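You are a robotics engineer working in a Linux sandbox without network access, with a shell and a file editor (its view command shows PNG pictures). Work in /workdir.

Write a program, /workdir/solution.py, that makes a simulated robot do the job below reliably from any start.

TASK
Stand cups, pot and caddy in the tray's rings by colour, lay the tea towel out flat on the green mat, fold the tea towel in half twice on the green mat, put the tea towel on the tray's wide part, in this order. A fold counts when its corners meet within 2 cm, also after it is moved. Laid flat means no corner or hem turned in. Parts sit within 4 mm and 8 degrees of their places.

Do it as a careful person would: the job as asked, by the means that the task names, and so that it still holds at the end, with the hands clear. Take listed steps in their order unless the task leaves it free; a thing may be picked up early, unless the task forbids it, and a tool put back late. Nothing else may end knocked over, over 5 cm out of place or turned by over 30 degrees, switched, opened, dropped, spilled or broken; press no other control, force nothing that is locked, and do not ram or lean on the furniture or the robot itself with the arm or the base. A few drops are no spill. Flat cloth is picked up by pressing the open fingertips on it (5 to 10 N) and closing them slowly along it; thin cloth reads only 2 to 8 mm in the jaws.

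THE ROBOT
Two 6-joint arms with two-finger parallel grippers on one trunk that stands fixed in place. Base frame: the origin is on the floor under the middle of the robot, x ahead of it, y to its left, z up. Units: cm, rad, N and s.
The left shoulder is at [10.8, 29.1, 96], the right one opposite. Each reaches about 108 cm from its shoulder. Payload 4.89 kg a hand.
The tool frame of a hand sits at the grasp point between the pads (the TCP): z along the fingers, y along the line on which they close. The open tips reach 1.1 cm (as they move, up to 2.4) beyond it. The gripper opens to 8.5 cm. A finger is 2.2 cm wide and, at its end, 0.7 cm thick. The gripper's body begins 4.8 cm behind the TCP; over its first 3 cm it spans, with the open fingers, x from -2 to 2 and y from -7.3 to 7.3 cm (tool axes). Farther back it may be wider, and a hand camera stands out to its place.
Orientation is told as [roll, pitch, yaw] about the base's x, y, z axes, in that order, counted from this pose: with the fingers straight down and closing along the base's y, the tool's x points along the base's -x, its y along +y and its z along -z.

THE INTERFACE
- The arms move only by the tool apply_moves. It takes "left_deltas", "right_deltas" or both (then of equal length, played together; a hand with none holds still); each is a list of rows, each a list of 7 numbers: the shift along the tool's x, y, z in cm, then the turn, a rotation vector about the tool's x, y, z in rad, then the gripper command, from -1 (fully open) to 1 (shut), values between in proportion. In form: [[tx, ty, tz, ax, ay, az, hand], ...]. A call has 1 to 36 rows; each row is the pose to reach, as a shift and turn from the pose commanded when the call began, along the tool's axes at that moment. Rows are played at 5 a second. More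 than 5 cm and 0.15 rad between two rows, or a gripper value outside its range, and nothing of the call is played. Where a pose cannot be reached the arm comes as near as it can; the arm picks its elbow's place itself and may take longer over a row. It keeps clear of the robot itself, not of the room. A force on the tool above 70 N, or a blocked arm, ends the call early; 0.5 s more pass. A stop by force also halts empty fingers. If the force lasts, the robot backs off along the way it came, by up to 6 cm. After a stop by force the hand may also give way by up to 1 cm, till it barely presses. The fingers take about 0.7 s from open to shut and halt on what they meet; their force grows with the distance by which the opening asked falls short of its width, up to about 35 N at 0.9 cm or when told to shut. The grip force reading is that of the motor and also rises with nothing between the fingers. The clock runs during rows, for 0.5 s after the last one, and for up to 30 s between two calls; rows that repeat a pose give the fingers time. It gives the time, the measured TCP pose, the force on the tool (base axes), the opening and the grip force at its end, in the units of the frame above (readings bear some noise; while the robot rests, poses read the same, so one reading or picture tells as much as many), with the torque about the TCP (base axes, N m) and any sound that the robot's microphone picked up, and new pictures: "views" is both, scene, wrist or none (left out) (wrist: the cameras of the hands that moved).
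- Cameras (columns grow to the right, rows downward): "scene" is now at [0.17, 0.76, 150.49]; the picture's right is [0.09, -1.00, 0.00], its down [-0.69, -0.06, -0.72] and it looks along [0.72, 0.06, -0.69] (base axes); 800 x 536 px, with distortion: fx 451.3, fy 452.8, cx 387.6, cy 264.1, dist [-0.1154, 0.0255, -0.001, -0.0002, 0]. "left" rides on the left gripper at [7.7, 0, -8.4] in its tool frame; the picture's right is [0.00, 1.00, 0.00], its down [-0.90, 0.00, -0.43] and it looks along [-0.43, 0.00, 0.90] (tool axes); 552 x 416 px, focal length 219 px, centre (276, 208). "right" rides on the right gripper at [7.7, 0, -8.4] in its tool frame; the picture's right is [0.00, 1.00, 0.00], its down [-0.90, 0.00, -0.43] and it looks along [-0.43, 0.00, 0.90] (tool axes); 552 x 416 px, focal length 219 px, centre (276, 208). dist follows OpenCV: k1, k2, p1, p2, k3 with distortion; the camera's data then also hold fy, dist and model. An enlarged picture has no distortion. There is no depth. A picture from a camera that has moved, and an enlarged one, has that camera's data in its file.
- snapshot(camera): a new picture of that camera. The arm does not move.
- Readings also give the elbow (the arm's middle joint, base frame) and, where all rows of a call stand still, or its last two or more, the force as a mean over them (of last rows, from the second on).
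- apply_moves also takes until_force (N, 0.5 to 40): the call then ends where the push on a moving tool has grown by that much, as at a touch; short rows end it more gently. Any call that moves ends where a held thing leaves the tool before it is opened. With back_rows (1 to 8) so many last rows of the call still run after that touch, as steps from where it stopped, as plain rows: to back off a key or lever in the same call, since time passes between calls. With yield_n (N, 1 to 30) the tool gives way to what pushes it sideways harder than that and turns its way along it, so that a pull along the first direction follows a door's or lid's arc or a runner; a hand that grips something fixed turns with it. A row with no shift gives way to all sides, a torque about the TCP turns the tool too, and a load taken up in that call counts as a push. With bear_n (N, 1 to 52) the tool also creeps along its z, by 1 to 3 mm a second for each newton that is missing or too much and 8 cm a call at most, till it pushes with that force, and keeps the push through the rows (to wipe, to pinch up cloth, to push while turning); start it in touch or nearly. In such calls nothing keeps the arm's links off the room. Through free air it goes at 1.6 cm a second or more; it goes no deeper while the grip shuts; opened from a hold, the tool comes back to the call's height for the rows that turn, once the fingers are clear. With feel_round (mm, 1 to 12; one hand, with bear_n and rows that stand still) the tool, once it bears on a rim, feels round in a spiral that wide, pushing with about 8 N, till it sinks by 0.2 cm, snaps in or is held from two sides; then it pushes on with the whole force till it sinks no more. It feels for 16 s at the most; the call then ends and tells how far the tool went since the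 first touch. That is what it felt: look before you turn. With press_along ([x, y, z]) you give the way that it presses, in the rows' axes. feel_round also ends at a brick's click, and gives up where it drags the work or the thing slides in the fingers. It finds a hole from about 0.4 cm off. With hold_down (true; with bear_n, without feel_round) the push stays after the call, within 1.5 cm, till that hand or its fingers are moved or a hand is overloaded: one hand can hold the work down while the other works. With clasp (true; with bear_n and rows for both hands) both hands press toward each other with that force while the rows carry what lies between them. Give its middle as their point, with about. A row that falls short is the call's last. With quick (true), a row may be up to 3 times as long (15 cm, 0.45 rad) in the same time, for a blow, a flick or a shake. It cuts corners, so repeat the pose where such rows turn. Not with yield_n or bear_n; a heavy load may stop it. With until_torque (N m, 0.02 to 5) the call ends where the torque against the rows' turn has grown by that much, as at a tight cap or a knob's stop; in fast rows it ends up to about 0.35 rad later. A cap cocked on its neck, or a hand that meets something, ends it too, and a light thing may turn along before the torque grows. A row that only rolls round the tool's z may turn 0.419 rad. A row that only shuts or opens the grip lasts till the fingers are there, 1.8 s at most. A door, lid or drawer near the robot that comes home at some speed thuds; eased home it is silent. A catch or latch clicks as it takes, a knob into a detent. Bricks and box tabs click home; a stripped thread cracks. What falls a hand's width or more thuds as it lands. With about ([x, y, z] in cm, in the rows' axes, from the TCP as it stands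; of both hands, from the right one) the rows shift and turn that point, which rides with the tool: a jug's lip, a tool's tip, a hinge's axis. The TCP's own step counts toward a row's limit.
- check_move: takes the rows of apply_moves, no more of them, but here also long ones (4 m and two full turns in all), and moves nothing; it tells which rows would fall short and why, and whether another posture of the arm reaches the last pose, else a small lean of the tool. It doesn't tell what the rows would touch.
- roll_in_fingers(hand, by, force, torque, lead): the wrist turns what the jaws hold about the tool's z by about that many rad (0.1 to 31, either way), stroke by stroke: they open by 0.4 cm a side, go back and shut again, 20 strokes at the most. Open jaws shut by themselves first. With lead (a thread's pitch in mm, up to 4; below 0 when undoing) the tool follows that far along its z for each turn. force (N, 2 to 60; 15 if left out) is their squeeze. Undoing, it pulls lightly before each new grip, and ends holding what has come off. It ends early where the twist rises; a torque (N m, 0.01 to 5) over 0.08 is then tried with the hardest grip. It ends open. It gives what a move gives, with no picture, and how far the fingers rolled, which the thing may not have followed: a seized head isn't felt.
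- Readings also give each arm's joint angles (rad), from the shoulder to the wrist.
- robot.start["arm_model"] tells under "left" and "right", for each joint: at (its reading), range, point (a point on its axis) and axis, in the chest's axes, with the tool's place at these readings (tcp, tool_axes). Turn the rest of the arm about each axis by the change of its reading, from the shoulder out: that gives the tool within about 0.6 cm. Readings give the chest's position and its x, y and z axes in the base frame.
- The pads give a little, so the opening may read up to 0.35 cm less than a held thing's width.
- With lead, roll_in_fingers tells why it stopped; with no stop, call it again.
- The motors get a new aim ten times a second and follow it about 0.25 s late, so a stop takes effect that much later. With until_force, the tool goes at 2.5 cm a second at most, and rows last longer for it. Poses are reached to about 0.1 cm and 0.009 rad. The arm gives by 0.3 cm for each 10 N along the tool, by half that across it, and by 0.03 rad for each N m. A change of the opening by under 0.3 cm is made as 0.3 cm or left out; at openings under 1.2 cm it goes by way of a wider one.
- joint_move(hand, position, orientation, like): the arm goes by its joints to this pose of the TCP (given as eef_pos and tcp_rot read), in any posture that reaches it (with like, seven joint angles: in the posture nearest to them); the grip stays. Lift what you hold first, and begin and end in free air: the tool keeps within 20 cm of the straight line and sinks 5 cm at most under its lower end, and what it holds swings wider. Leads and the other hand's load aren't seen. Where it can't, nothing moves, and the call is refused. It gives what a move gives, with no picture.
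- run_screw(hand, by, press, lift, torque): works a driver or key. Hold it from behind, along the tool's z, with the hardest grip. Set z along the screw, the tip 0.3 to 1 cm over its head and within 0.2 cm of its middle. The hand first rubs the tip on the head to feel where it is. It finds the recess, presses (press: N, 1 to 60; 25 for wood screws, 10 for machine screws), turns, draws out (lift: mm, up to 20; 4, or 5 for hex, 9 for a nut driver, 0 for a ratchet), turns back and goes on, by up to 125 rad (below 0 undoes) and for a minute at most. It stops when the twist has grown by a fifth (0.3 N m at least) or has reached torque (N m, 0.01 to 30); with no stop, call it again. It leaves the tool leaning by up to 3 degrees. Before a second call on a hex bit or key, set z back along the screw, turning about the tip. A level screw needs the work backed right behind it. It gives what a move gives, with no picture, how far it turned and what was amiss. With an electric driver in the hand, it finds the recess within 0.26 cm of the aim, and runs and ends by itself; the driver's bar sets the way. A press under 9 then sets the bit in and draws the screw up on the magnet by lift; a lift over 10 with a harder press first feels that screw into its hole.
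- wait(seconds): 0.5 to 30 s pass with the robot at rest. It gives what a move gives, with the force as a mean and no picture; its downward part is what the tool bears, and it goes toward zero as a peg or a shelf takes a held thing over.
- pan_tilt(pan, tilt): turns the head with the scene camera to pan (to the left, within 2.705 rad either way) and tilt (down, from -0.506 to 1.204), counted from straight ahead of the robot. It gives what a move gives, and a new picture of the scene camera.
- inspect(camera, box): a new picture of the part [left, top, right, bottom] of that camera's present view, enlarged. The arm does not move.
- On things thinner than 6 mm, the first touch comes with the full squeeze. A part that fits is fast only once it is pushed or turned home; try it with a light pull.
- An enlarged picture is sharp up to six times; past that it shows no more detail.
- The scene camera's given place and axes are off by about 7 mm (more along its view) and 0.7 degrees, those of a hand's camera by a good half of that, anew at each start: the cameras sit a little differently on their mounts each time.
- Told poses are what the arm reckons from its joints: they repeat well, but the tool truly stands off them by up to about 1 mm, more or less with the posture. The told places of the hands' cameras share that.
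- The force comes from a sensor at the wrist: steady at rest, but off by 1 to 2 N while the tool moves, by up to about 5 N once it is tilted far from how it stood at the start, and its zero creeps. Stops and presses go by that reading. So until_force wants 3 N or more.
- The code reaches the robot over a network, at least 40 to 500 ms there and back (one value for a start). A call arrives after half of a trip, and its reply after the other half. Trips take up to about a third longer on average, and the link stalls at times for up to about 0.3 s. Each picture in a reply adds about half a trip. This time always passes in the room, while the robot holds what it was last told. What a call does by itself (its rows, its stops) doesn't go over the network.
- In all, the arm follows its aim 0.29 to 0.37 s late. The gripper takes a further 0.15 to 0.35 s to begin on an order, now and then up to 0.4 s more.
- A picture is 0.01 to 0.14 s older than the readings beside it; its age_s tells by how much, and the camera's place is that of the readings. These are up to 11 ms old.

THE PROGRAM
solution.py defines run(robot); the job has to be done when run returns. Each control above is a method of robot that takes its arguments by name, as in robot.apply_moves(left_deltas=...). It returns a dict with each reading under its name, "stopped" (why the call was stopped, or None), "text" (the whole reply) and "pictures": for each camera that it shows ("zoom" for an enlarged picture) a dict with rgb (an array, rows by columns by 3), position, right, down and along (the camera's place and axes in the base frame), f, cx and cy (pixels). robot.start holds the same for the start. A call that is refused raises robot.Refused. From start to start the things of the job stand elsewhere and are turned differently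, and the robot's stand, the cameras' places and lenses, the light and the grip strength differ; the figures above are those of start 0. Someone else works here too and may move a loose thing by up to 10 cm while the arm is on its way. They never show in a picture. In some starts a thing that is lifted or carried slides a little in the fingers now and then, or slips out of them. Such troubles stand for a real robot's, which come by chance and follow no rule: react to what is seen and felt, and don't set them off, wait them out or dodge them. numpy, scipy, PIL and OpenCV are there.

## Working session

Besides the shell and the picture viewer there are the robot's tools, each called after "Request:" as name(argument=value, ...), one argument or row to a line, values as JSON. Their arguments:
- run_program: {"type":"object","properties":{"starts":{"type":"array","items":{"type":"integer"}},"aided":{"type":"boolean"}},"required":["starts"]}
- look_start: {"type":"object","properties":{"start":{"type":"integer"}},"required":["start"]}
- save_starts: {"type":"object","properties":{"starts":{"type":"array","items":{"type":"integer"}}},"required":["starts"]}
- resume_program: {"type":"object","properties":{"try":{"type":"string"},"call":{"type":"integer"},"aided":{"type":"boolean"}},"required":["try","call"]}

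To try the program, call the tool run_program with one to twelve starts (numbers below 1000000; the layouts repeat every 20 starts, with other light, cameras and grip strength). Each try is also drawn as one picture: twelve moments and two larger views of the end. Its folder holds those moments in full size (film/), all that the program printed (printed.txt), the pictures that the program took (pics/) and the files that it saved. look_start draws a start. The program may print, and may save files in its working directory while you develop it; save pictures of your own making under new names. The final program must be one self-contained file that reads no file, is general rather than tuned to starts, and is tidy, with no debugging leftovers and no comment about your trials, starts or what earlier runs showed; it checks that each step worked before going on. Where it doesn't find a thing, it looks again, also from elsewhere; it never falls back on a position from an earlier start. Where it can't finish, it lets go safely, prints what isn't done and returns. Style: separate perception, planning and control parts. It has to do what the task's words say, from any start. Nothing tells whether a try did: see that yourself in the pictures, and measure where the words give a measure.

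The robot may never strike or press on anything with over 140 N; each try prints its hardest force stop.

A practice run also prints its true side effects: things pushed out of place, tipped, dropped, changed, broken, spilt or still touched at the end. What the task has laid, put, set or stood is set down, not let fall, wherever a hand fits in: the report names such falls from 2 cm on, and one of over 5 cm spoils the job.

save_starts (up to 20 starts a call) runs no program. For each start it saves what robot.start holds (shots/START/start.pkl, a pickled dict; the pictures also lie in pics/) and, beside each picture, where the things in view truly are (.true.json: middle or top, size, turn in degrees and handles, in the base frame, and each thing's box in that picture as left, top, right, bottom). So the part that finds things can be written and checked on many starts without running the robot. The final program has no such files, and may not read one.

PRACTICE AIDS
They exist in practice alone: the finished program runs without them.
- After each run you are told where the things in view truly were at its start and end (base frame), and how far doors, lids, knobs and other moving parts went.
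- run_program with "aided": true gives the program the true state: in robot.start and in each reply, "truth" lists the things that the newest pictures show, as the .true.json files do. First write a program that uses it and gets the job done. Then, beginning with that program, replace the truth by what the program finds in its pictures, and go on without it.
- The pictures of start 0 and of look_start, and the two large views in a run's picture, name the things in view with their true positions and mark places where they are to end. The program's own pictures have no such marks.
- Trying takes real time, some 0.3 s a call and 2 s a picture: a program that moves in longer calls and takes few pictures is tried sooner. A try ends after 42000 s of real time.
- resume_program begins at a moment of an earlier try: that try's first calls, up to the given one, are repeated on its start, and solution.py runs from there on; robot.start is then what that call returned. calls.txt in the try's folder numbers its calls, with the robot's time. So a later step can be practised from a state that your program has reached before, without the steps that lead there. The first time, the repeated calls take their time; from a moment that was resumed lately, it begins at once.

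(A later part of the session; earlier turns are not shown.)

```bash
cd /workdir; wc -l src/*.py; cat build.sh
```

```text
    16 src/00_head.py
   170 src/10_geometry.py
   140 src/20_camera.py
   117 src/22_mat.py
   120 src/24_outlines.py
   223 src/26_things.py
   164 src/30_towel.py
   105 src/40_reach.py
   102 src/42_grasps.py
   191 src/44_pinches.py
    83 src/46_tracks.py
   143 src/60_rig.py
    72 src/62_cloth.py
    96 src/70_table.py
   161 src/72_tea_set.py
   157 src/74_towel.py
   120 src/76_folds.py
    34 src/90_run.py
  2214 total
#!/bin/bash
# ./build.sh -> final solution.py ; ./build.sh dev [extra.py] -> with logging wrapper
cd /workdir
cat src/*.py > solution.py
if [ "$1" = dev ]; then
  sed '/^#EXTRA#/,$d' exp/dev.py >> solution.py
  shift; for f in "$@"; do cat "$f" >> solution.py; done
  sed '1,/^#EXTRA#/d' exp/dev.py >> solution.py
fi
python3 -m py_compile solution.py && wc -l solution.py; rm -rf __pycache__
```

```bash
cd /workdir; cat src/00_head.py src/10_geometry.py src/20_camera.py src/22_mat.py
```

```text
"""Sets a tea tray: cups, pot and caddy go into their rings, then the tea towel is spread on
the green mat, folded in half twice and laid on the tray's wide part.

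Parts: geometry, perception, planning, control, and the job's steps. Units are cm, rad and N,
in the robot's base frame.
"""
import functools
import itertools
import math
from dataclasses import dataclass, replace

import cv2
import numpy as np
from scipy import ndimage, optimize
from scipy.spatial.transform import Rotation



# ======================================================================================
# Geometry
# ======================================================================================

UP = np.array([0.0, 0.0, 1.0])
TOOL_DOWN = np.diag([-1.0, 1.0, -1.0])


def unit(vector):
    vector = np.asarray(vector, float)
    return vector / max(np.linalg.norm(vector), 1e-9)


def distance(a, b):
    return float(np.linalg.norm(np.asarray(a, float) - np.asarray(b, float)))


def heading(angle):
    return np.array([math.cos(angle), math.sin(angle)])


def angle_of(vector):
    return math.atan2(vector[1], vector[0])


def left_of(vector):
    return np.array([-vector[1], vector[0]])


def wrap(angle):
    return (angle + math.pi) % (2 * math.pi) - math.pi


def at_height(xy, z):
    """Points of the plane (any leading shape) as 3D points at height z."""
    xy = np.asarray(xy, float)[..., :2]
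    return np.concatenate([xy, np.broadcast_to(z, xy.shape[:-1])[..., None]], axis=-1)


def turn(rotation_vector):
    return Rotation.from_rotvec(rotation_vector).as_matrix()


@dataclass
class Pose:
    """A hand's pose: fingers down, turned by yaw, then leaned the way `lean` points and by
    as many rad as it is long. The jaws close across the yaw's heading; the camera sits behind."""
    position: np.ndarray
    yaw: float = 0.0
    lean: np.ndarray = (0.0, 0.0)

    def __post_init__(self):
        self.position, self.lean = np.array(self.position, float), np.array(self.lean, float)
        self.axes = turn(at_height(-left_of(self.lean), 0.0)) @ turn(self.yaw * UP) @ TOOL_DOWN

    @classmethod
    def placing(cls, tool_point, place, yaw, lean):
        """The pose that puts a point given in tool axes at a place."""
        return cls(place - cls(np.zeros(3), yaw, lean).axes @ tool_point, yaw, lean)

    @classmethod
    def from_readings(cls, position, roll_pitch_yaw, yaw_near):
        axes = Rotation.from_euler("xyz", roll_pitch_yaw).as_matrix() @ TOOL_DOWN
        lean = unit(axes[:2, 2]) * math.acos(min(1.0, -axes[2, 2]))
        upright = turn(at_height(left_of(lean), 0.0)) @ axes
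        return cls(position, yaw_near + wrap(angle_of(-upright[:, 0]) - yaw_near), lean)

    def place_of(self, tool_points):
        return self.position + np.asarray(tool_points, float) @ self.axes.T

    def shifted(self, shift):
        return Pose(self.position + shift, self.yaw, self.lean)

    def raised_to(self, z):
        return Pose(at_height(self.position, z), self.yaw, self.lean)

    def toward(self, other, share):
        return Pose(self.position + share * (other.position - self.position),
                    self.yaw + share * (other.yaw - self.yaw),
                    self.lean + share * (other.lean - self.lean))

    def turn_to(self, other):
        """An upper bound on the angle turned on the way to another pose."""
        return abs(other.yaw - self.yaw) + distance(other.lean, self.lean)


@dataclass
class Rectangle:
    centre: np.ndarray
    along: np.ndarray
    length: float
    width: float

    @classmethod
    def around(cls, points):
        """The smallest rectangle round the points; `along` follows its longer side."""
        centre, (first, second), degrees = cv2.minAreaRect(np.float32(points))
        along = heading(math.radians(degrees))
        if first < second:
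            first, second, along = second, first, left_of(along)
        return cls(np.array(centre), along, first, second)

    def point(self, along, across):
        """The point at these shares (-1 to 1) of the half length and half width."""
        return (self.centre + along * self.length / 2 * self.along
                + across * self.width / 2 * left_of(self.along))

    def corners(self, grown=0.0):
        return np.array([self.point(a, b) + grown * (a * self.along + b * left_of(self.along))
                         for a, b in ((-1, -1), (1, -1), (1, 1), (-1, 1))])

    def margin(self, points):
        """How far inside the outline each point lies; negative outside."""
        offset = np.asarray(points, float)[..., :2] - self.centre
        return np.minimum(self.length / 2 - np.abs(offset @ self.along),
                          self.width / 2 - np.abs(offset @ left_of(self.along)))


@dataclass
class Quadrangle:
    """Four corners: near right, far right, far left, near left."""
    corners: np.ndarray

    @classmethod
    def fitting(cls, points):
        """The quadrangle whose sides pass closest to the points of an outline."""
        rough = Rectangle.around(points).corners()
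        rough = np.roll(rough, -np.argmin(rough.sum(axis=1)), axis=0)
        fit = optimize.least_squares(lambda values: cls(values.reshape(4, 2)).margin(points),
                                     rough.ravel(), loss="soft_l1", f_scale=0.2)
        return cls(fit.x.reshape(4, 2))

    @property
    def sides(self):
        return list(zip(self.corners, np.roll(self.corners, -1, axis=0)))

    @property
    def depths(self):
        """The lengths of the right and of the left side."""
        return np.array([distance(*side) for side in self.sides[0::2]])

    @property
    def breadths(self):
        """The lengths of the far and of the near side."""
        return np.array([distance(*side) for side in self.sides[1::2]])

    @property
    def diagonals(self):
        """Both diagonals, the shorter one first, each as its left end and its right end."""
        return sorted((self.corners[[2, 0]], self.corners[[3, 1]]), key=lambda ends: distance(*ends))

    @property
    def skew(self):
        return distance(*self.diagonals[1]) - distance(*self.diagonals[0])

    def point(self, ahead, aside):
        """The point at these shares (-1 to 1) of the way from the middle to the far and left side."""
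        return np.array([(1 + a * ahead) * (1 + b * aside) / 4
                         for a, b in ((-1, -1), (1, -1), (1, 1), (-1, 1))]) @ self.corners

    def margin(self, points):
        """How far inside the outline each point lies; negative outside."""
        return np.min([(points - a) @ left_of(unit(b - a)) for a, b in self.sides], axis=0)

    def misfit(self, points):
        """How far at most an outline strays from the sides, or falls short of the corners."""
        gaps = np.linalg.norm(self.corners[:, None] - points, axis=2).min(axis=1)
        return max(np.abs(self.margin(points)).max(), gaps.max())


# ======================================================================================
# Perception: cameras
# ======================================================================================

FULLY_OPEN = 8.5


class View:
    """One picture with its camera's pose and lens; for a hand camera, the jaws' opening too."""

    def __init__(self, picture, mount=np.zeros(6), white=np.ones(3), opening=None):
        told_axes = np.array([picture["right"], picture["down"], picture["along"]], float).T
        self.axes = told_axes @ turn(mount[3:])
        self.position = np.array(picture["position"], float) + told_axes @ mount[:3]
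        self.focal = np.array([picture["f"], picture.get("fy", picture["f"])], float)
        self.centre = np.array([picture["cx"], picture["cy"]], float) - 0.5
        self.distortion = np.array(picture.get("dist", np.zeros(5)), float)
        self.raw, self.white, self.opening = picture["rgb"], white, opening

    def rgb(self):
        """The picture without the camera's colour cast."""
        return np.float32(self.raw / self.white)

    def project(self, points):
        """Pixels of the points, and whether each is in the picture and clear of the hand."""
        local = (np.asarray(points, float) - self.position) @ self.axes
        flat = local[..., :2] / np.maximum(local[..., 2:], 1e-3)
        x, y = flat[..., 0], flat[..., 1]
        seen = (local[..., 2] > 0) & (x * x + y * y < 2.5)
        if self.opening is not None:
            seen &= ~self.behind_hand(x, y)
        if self.distortion.any():
            k1, k2, p1, p2, k3 = self.distortion
            r2 = np.minimum(x * x + y * y, 2.5)
            radial = 1 + r2 * (k1 + r2 * (k2 + r2 * k3))
            flat = np.stack([x * radial + 2 * p1 * x * y + p2 * (r2 + 2 * x * x),
                             y * radial + p1 * (r2 + 2 * y * y) + 2 * p2 * x * y], axis=-1)
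        pixels = flat * self.focal + self.centre
        seen &= ((pixels >= 0) & (pixels <= np.array(self.raw.shape[1::-1]) - 1)).all(axis=-1)
        return pixels, seen

    def behind_hand(self, x, y):
        """Whether the hand that carries this camera hides these directions of view."""
        gap = 0.087 * self.opening / 2 - 0.05
        outer = gap + 0.2 + 1.2 * np.maximum(y - 0.12, 0) + 2.0 * np.maximum(y - 0.3, 0)
        return (y > 0.68) | ((y > 0.12) & (np.abs(x) > gap) & (np.abs(x) < outer))

    def sample(self, image, points):
        """Values of an image of this view at the points, and which of them are seen."""
        pixels, seen = self.project(points)
        listed = np.float32(pixels).reshape(-1, 2)
        padded = np.resize(listed, (-(-len(listed) // 1024), 1024, 2))
        values = cv2.remap(image, padded, None, cv2.INTER_LINEAR)
        values = values.reshape(-1, *image.shape[2:])[:len(listed)]
        return values.reshape(seen.shape + image.shape[2:]), seen


class TopView:
    """A rectangular piece of a level plane as if seen from straight above."""

    def __init__(self, view, low, high, z, cell):
        self.low, self.cell = np.asarray(low, float), cell
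        shape = np.ceil((np.asarray(high) - self.low) / cell).astype(int)
        self.grid = self.place(np.moveaxis(np.indices(shape), 0, -1))
        self.rgb, self.seen = view.sample(view.rgb, at_height(self.grid, z))

    def place(self, index):
        return self.low + np.asarray(index) * self.cell

    def lookup(self, image, points):
        """Values of an image on this grid at the nearest cells; zero beyond its border."""
        index = np.rint((np.asarray(points)[..., :2] - self.low) / self.cell).astype(int)
        inside = ((index >= 0) & (index < image.shape[:2])).all(axis=-1)
        index = index * inside[..., None]
        return image[index[..., 0], index[..., 1]] * inside


def chroma(rgb):
    """Log ratios green to red and blue to green: colour apart from brightness."""
    logs = np.log(np.maximum(rgb, 0) + 6.0)
    return logs[..., 1] - logs[..., 0], logs[..., 2] - logs[..., 1]


def is_green(rgb):
    over_red, blue_over = chroma(rgb)
    return (over_red > 0.1) & (blue_over < 0.02)


def is_blue(rgb):
    over_red, blue_over = chroma(rgb)
    return (blue_over > 0.2) & (over_red > 0.1)


def is_red(rgb):
    over_red, blue_over = chroma(rgb)
    return (over_red < -0.55) & (blue_over > -0.45)


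def is_white(rgb):
    over_red, blue_over = chroma(rgb)
    return (np.abs(over_red + 0.03) < 0.13) & (np.abs(blue_over + 0.02) < 0.15)


def is_wood(rgb):
    over_red, blue_over = chroma(rgb)
    return (np.abs(over_red + 0.25) < 0.2) & (np.abs(blue_over + 0.5) < 0.25)


def white_of(colours):
    """A camera's colour cast, from colours of which the brighter ones are truly white."""
    colours = np.float32(colours).reshape(-1, 3)
    unclipped = colours[colours.max(axis=1) < 245]
    colours = unclipped if len(unclipped) > 20 else colours
    bright = colours[colours.min(axis=1) >= np.percentile(colours.min(axis=1), 85)]
    return np.median(bright / np.maximum(bright.mean(axis=1, keepdims=True), 1), axis=0)


def disc(radius):
    size = 2 * int(round(radius)) + 1
    return cv2.getStructuringElement(cv2.MORPH_ELLIPSE, (size, size))


def opened(mask, radius):
    return cv2.morphologyEx(np.uint8(mask), cv2.MORPH_OPEN, disc(radius)) > 0


def closed(mask, radius):
    return cv2.morphologyEx(np.uint8(mask), cv2.MORPH_CLOSE, disc(radius)) > 0


def heaviest_patch(mask, weight=None):
    """The connected part of a mask with the most cells, or with the most weight."""
    labels, count = ndimage.label(mask)
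    if count == 0:
        return mask
    sums = np.bincount(labels.ravel(), (mask if weight is None else weight & mask).ravel())
    return (labels == np.argmax(sums)) & mask


# ======================================================================================
# Perception: the mat, which also serves to calibrate the hand cameras
# ======================================================================================

WORKSPACE = (np.array([30.0, -75.0]), np.array([125.0, 75.0]))
MAT_SIZE = np.array([54.0, 52.0])


def guess_table_height(first, second):
    """The height at which two views agree best about where the green mat lies."""
    def agreement(z):
        tops = [TopView(view, *WORKSPACE, z, 1.0) for view in (first, second)]
        both = tops[0].seen & tops[1].seen
        a, b = (is_green(top.rgb) & both for top in tops)
        return (a & b).sum() / ((a | b).sum() + 100)

    heights = np.arange(55.0, 92.0, 0.5)
    scores = [agreement(z) for z in heights]
    return float(heights[np.argmax(scores)]) if max(scores) > 0.5 else None


def find_mat(view, z):
    """The mat's outline, or None. `along` is the side that runs to the robot's left."""
    top = TopView(view, *WORKSPACE, z, 0.4)
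    patch = heaviest_patch(opened(closed(is_green(top.rgb) & top.seen, 1), 10))
    if patch.sum() * top.cell ** 2 < 1200:
        return None
    rough = Rectangle.around(top.grid[opened(patch, 25) if opened(patch, 25).any() else patch])
    along = max((rough.along, left_of(rough.along)), key=lambda axis: abs(axis[1]))
    axes = np.array([along, left_of(along)]) * np.sign(along[1])
    local = top.grid[patch] @ axes.T
    ends = []
    for axis in (0, 1):
        lanes = np.rint(local[:, 1 - axis]).astype(int)
        labels, names = lanes - lanes.min() + 1, np.unique(lanes - lanes.min() + 1)
        ends.append([np.median(extreme(local[:, axis], labels, names))
                     for extreme in (ndimage.minimum, ndimage.maximum)])
    ends = np.array(ends)
    return Rectangle(ends.mean(axis=1) @ axes, axes[0], *(ends[:, 1] - ends[:, 0] + top.cell))


def mat_border(mat, step=0.7):
    """Points along the mat's four sides, with their outward normals and side numbers."""
    points, normals, sides = [], [], []
    corners = mat.corners()
    for side, (start, end) in enumerate(zip(corners, np.roll(corners, -1, axis=0))):
        shares = np.arange(2.0, distance(start, end) - 2.0, step) / distance(start, end)
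        points += list(start + shares[:, None] * (end - start))
        normals += [-left_of(unit(end - start))] * len(shares)
        sides += [side] * len(shares)
    return np.array(points), np.array(normals), np.array(sides)


def table_white(views, mat, z):
    """A camera's colour cast, from the white table top round the mat."""
    points, normals, _ = mat_border(mat)
    beside = at_height([points + offset * normals for offset in (1.5, 2.2, 3.0, 4.0)], z)
    samples = [view.sample(view.raw, beside) for view in views]
    colours = np.float32(np.concatenate([values[seen] for values, seen in samples]))
    bright = colours.min(axis=1) > 0.6 * np.percentile(np.append(colours.min(axis=1), 115), 90)
    colours = colours[bright & (colours.max(axis=1) < 245)]
    if len(colours) < 30:
        return white_of(views[0].raw)
    return np.median(colours / colours.mean(axis=1, keepdims=True), axis=0)


def mat_edge_pixels(view, mat, z, reach):
    """Pixels where a view shows the step from mat to table, with their side numbers."""
    points, normals, sides = mat_border(mat)
    offsets = np.arange(-reach - 0.6, reach + 0.6, 0.05)
    lines = points[:, None] + offsets[:, None] * normals[:, None]
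    colours, seen = view.sample(view.rgb, at_height(lines, z))
    rise = ndimage.gaussian_filter1d(colours[..., 0], 2.0, axis=1, order=1)
    peak = np.argmax(rise[:, 12:-12], axis=1) + 12
    rows = np.arange(len(points))
    inner, outer = colours[rows, peak - 12], colours[rows, peak + 12]
    good = (seen.all(axis=1) & is_green(inner) & ~is_green(outer)
            & (outer[:, 0] > 1.4 * inner[:, 0]))
    near_peak = np.abs(np.arange(len(offsets)) - peak[:, None]) <= 8
    weights = np.maximum(rise - 0.3 * rise[rows, peak, None], 0) * near_peak + 1e-9
    found = points + normals * (weights @ offsets / weights.sum(axis=1))[:, None]
    return view.project(at_height(found[good], z))[0], sides[good]


def calibrate_mount(pictures, white, opening, mat, z):
    """How a camera truly sits, from its pictures of the mat's edges.

    Returns its shift and turn, the mat's outline (refined if there are several pictures), and
    the typical misfit in pixels. How far blur shifts the edges is fitted along with them.
    """
    doubt = 2.0 if len(pictures) > 1 else 1e-3
    spread = np.array([0.5] * 3 + [0.008] * 3 + [0.2, doubt, doubt, 0.02 * doubt])

    def outline_after(change):
        return Rectangle(mat.centre + change[7:9], heading(angle_of(mat.along) + change[9]),
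                         *MAT_SIZE)

    def misfits(change, edges):
        corners, parts = at_height(outline_after(change).corners(), z), []
        for picture, (pixels, sides) in zip(pictures, edges):
            view = View(picture, change[:6])
            lines = np.cross(corners - view.position, np.roll(corners, -1, 0) - view.position)
            lines = lines @ view.axes
            lines /= np.linalg.norm(lines[:, :2], axis=1, keepdims=True)
            parts.append((at_height(pixels - view.centre, view.focal[0]) * lines[sides]).sum(axis=1))
        return np.concatenate(parts) - change[6]

    change = np.zeros(len(spread))
    for reach, scale in ((4.0, 2.0), (1.5, 0.7), (0.5, 0.3)):
        edges = [mat_edge_pixels(View(picture, change[:6], white, opening), outline_after(change),
                                 z, reach) for picture in pictures]
        change = optimize.least_squares(lambda c: np.r_[misfits(c, edges), 0.3 * c / spread],
                                        change, loss="soft_l1", f_scale=scale, x_scale=spread).x
    rest = np.abs(misfits(change, edges))
    return change[:6], outline_after(change), np.median(rest) if len(rest) > 80 else math.inf
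```

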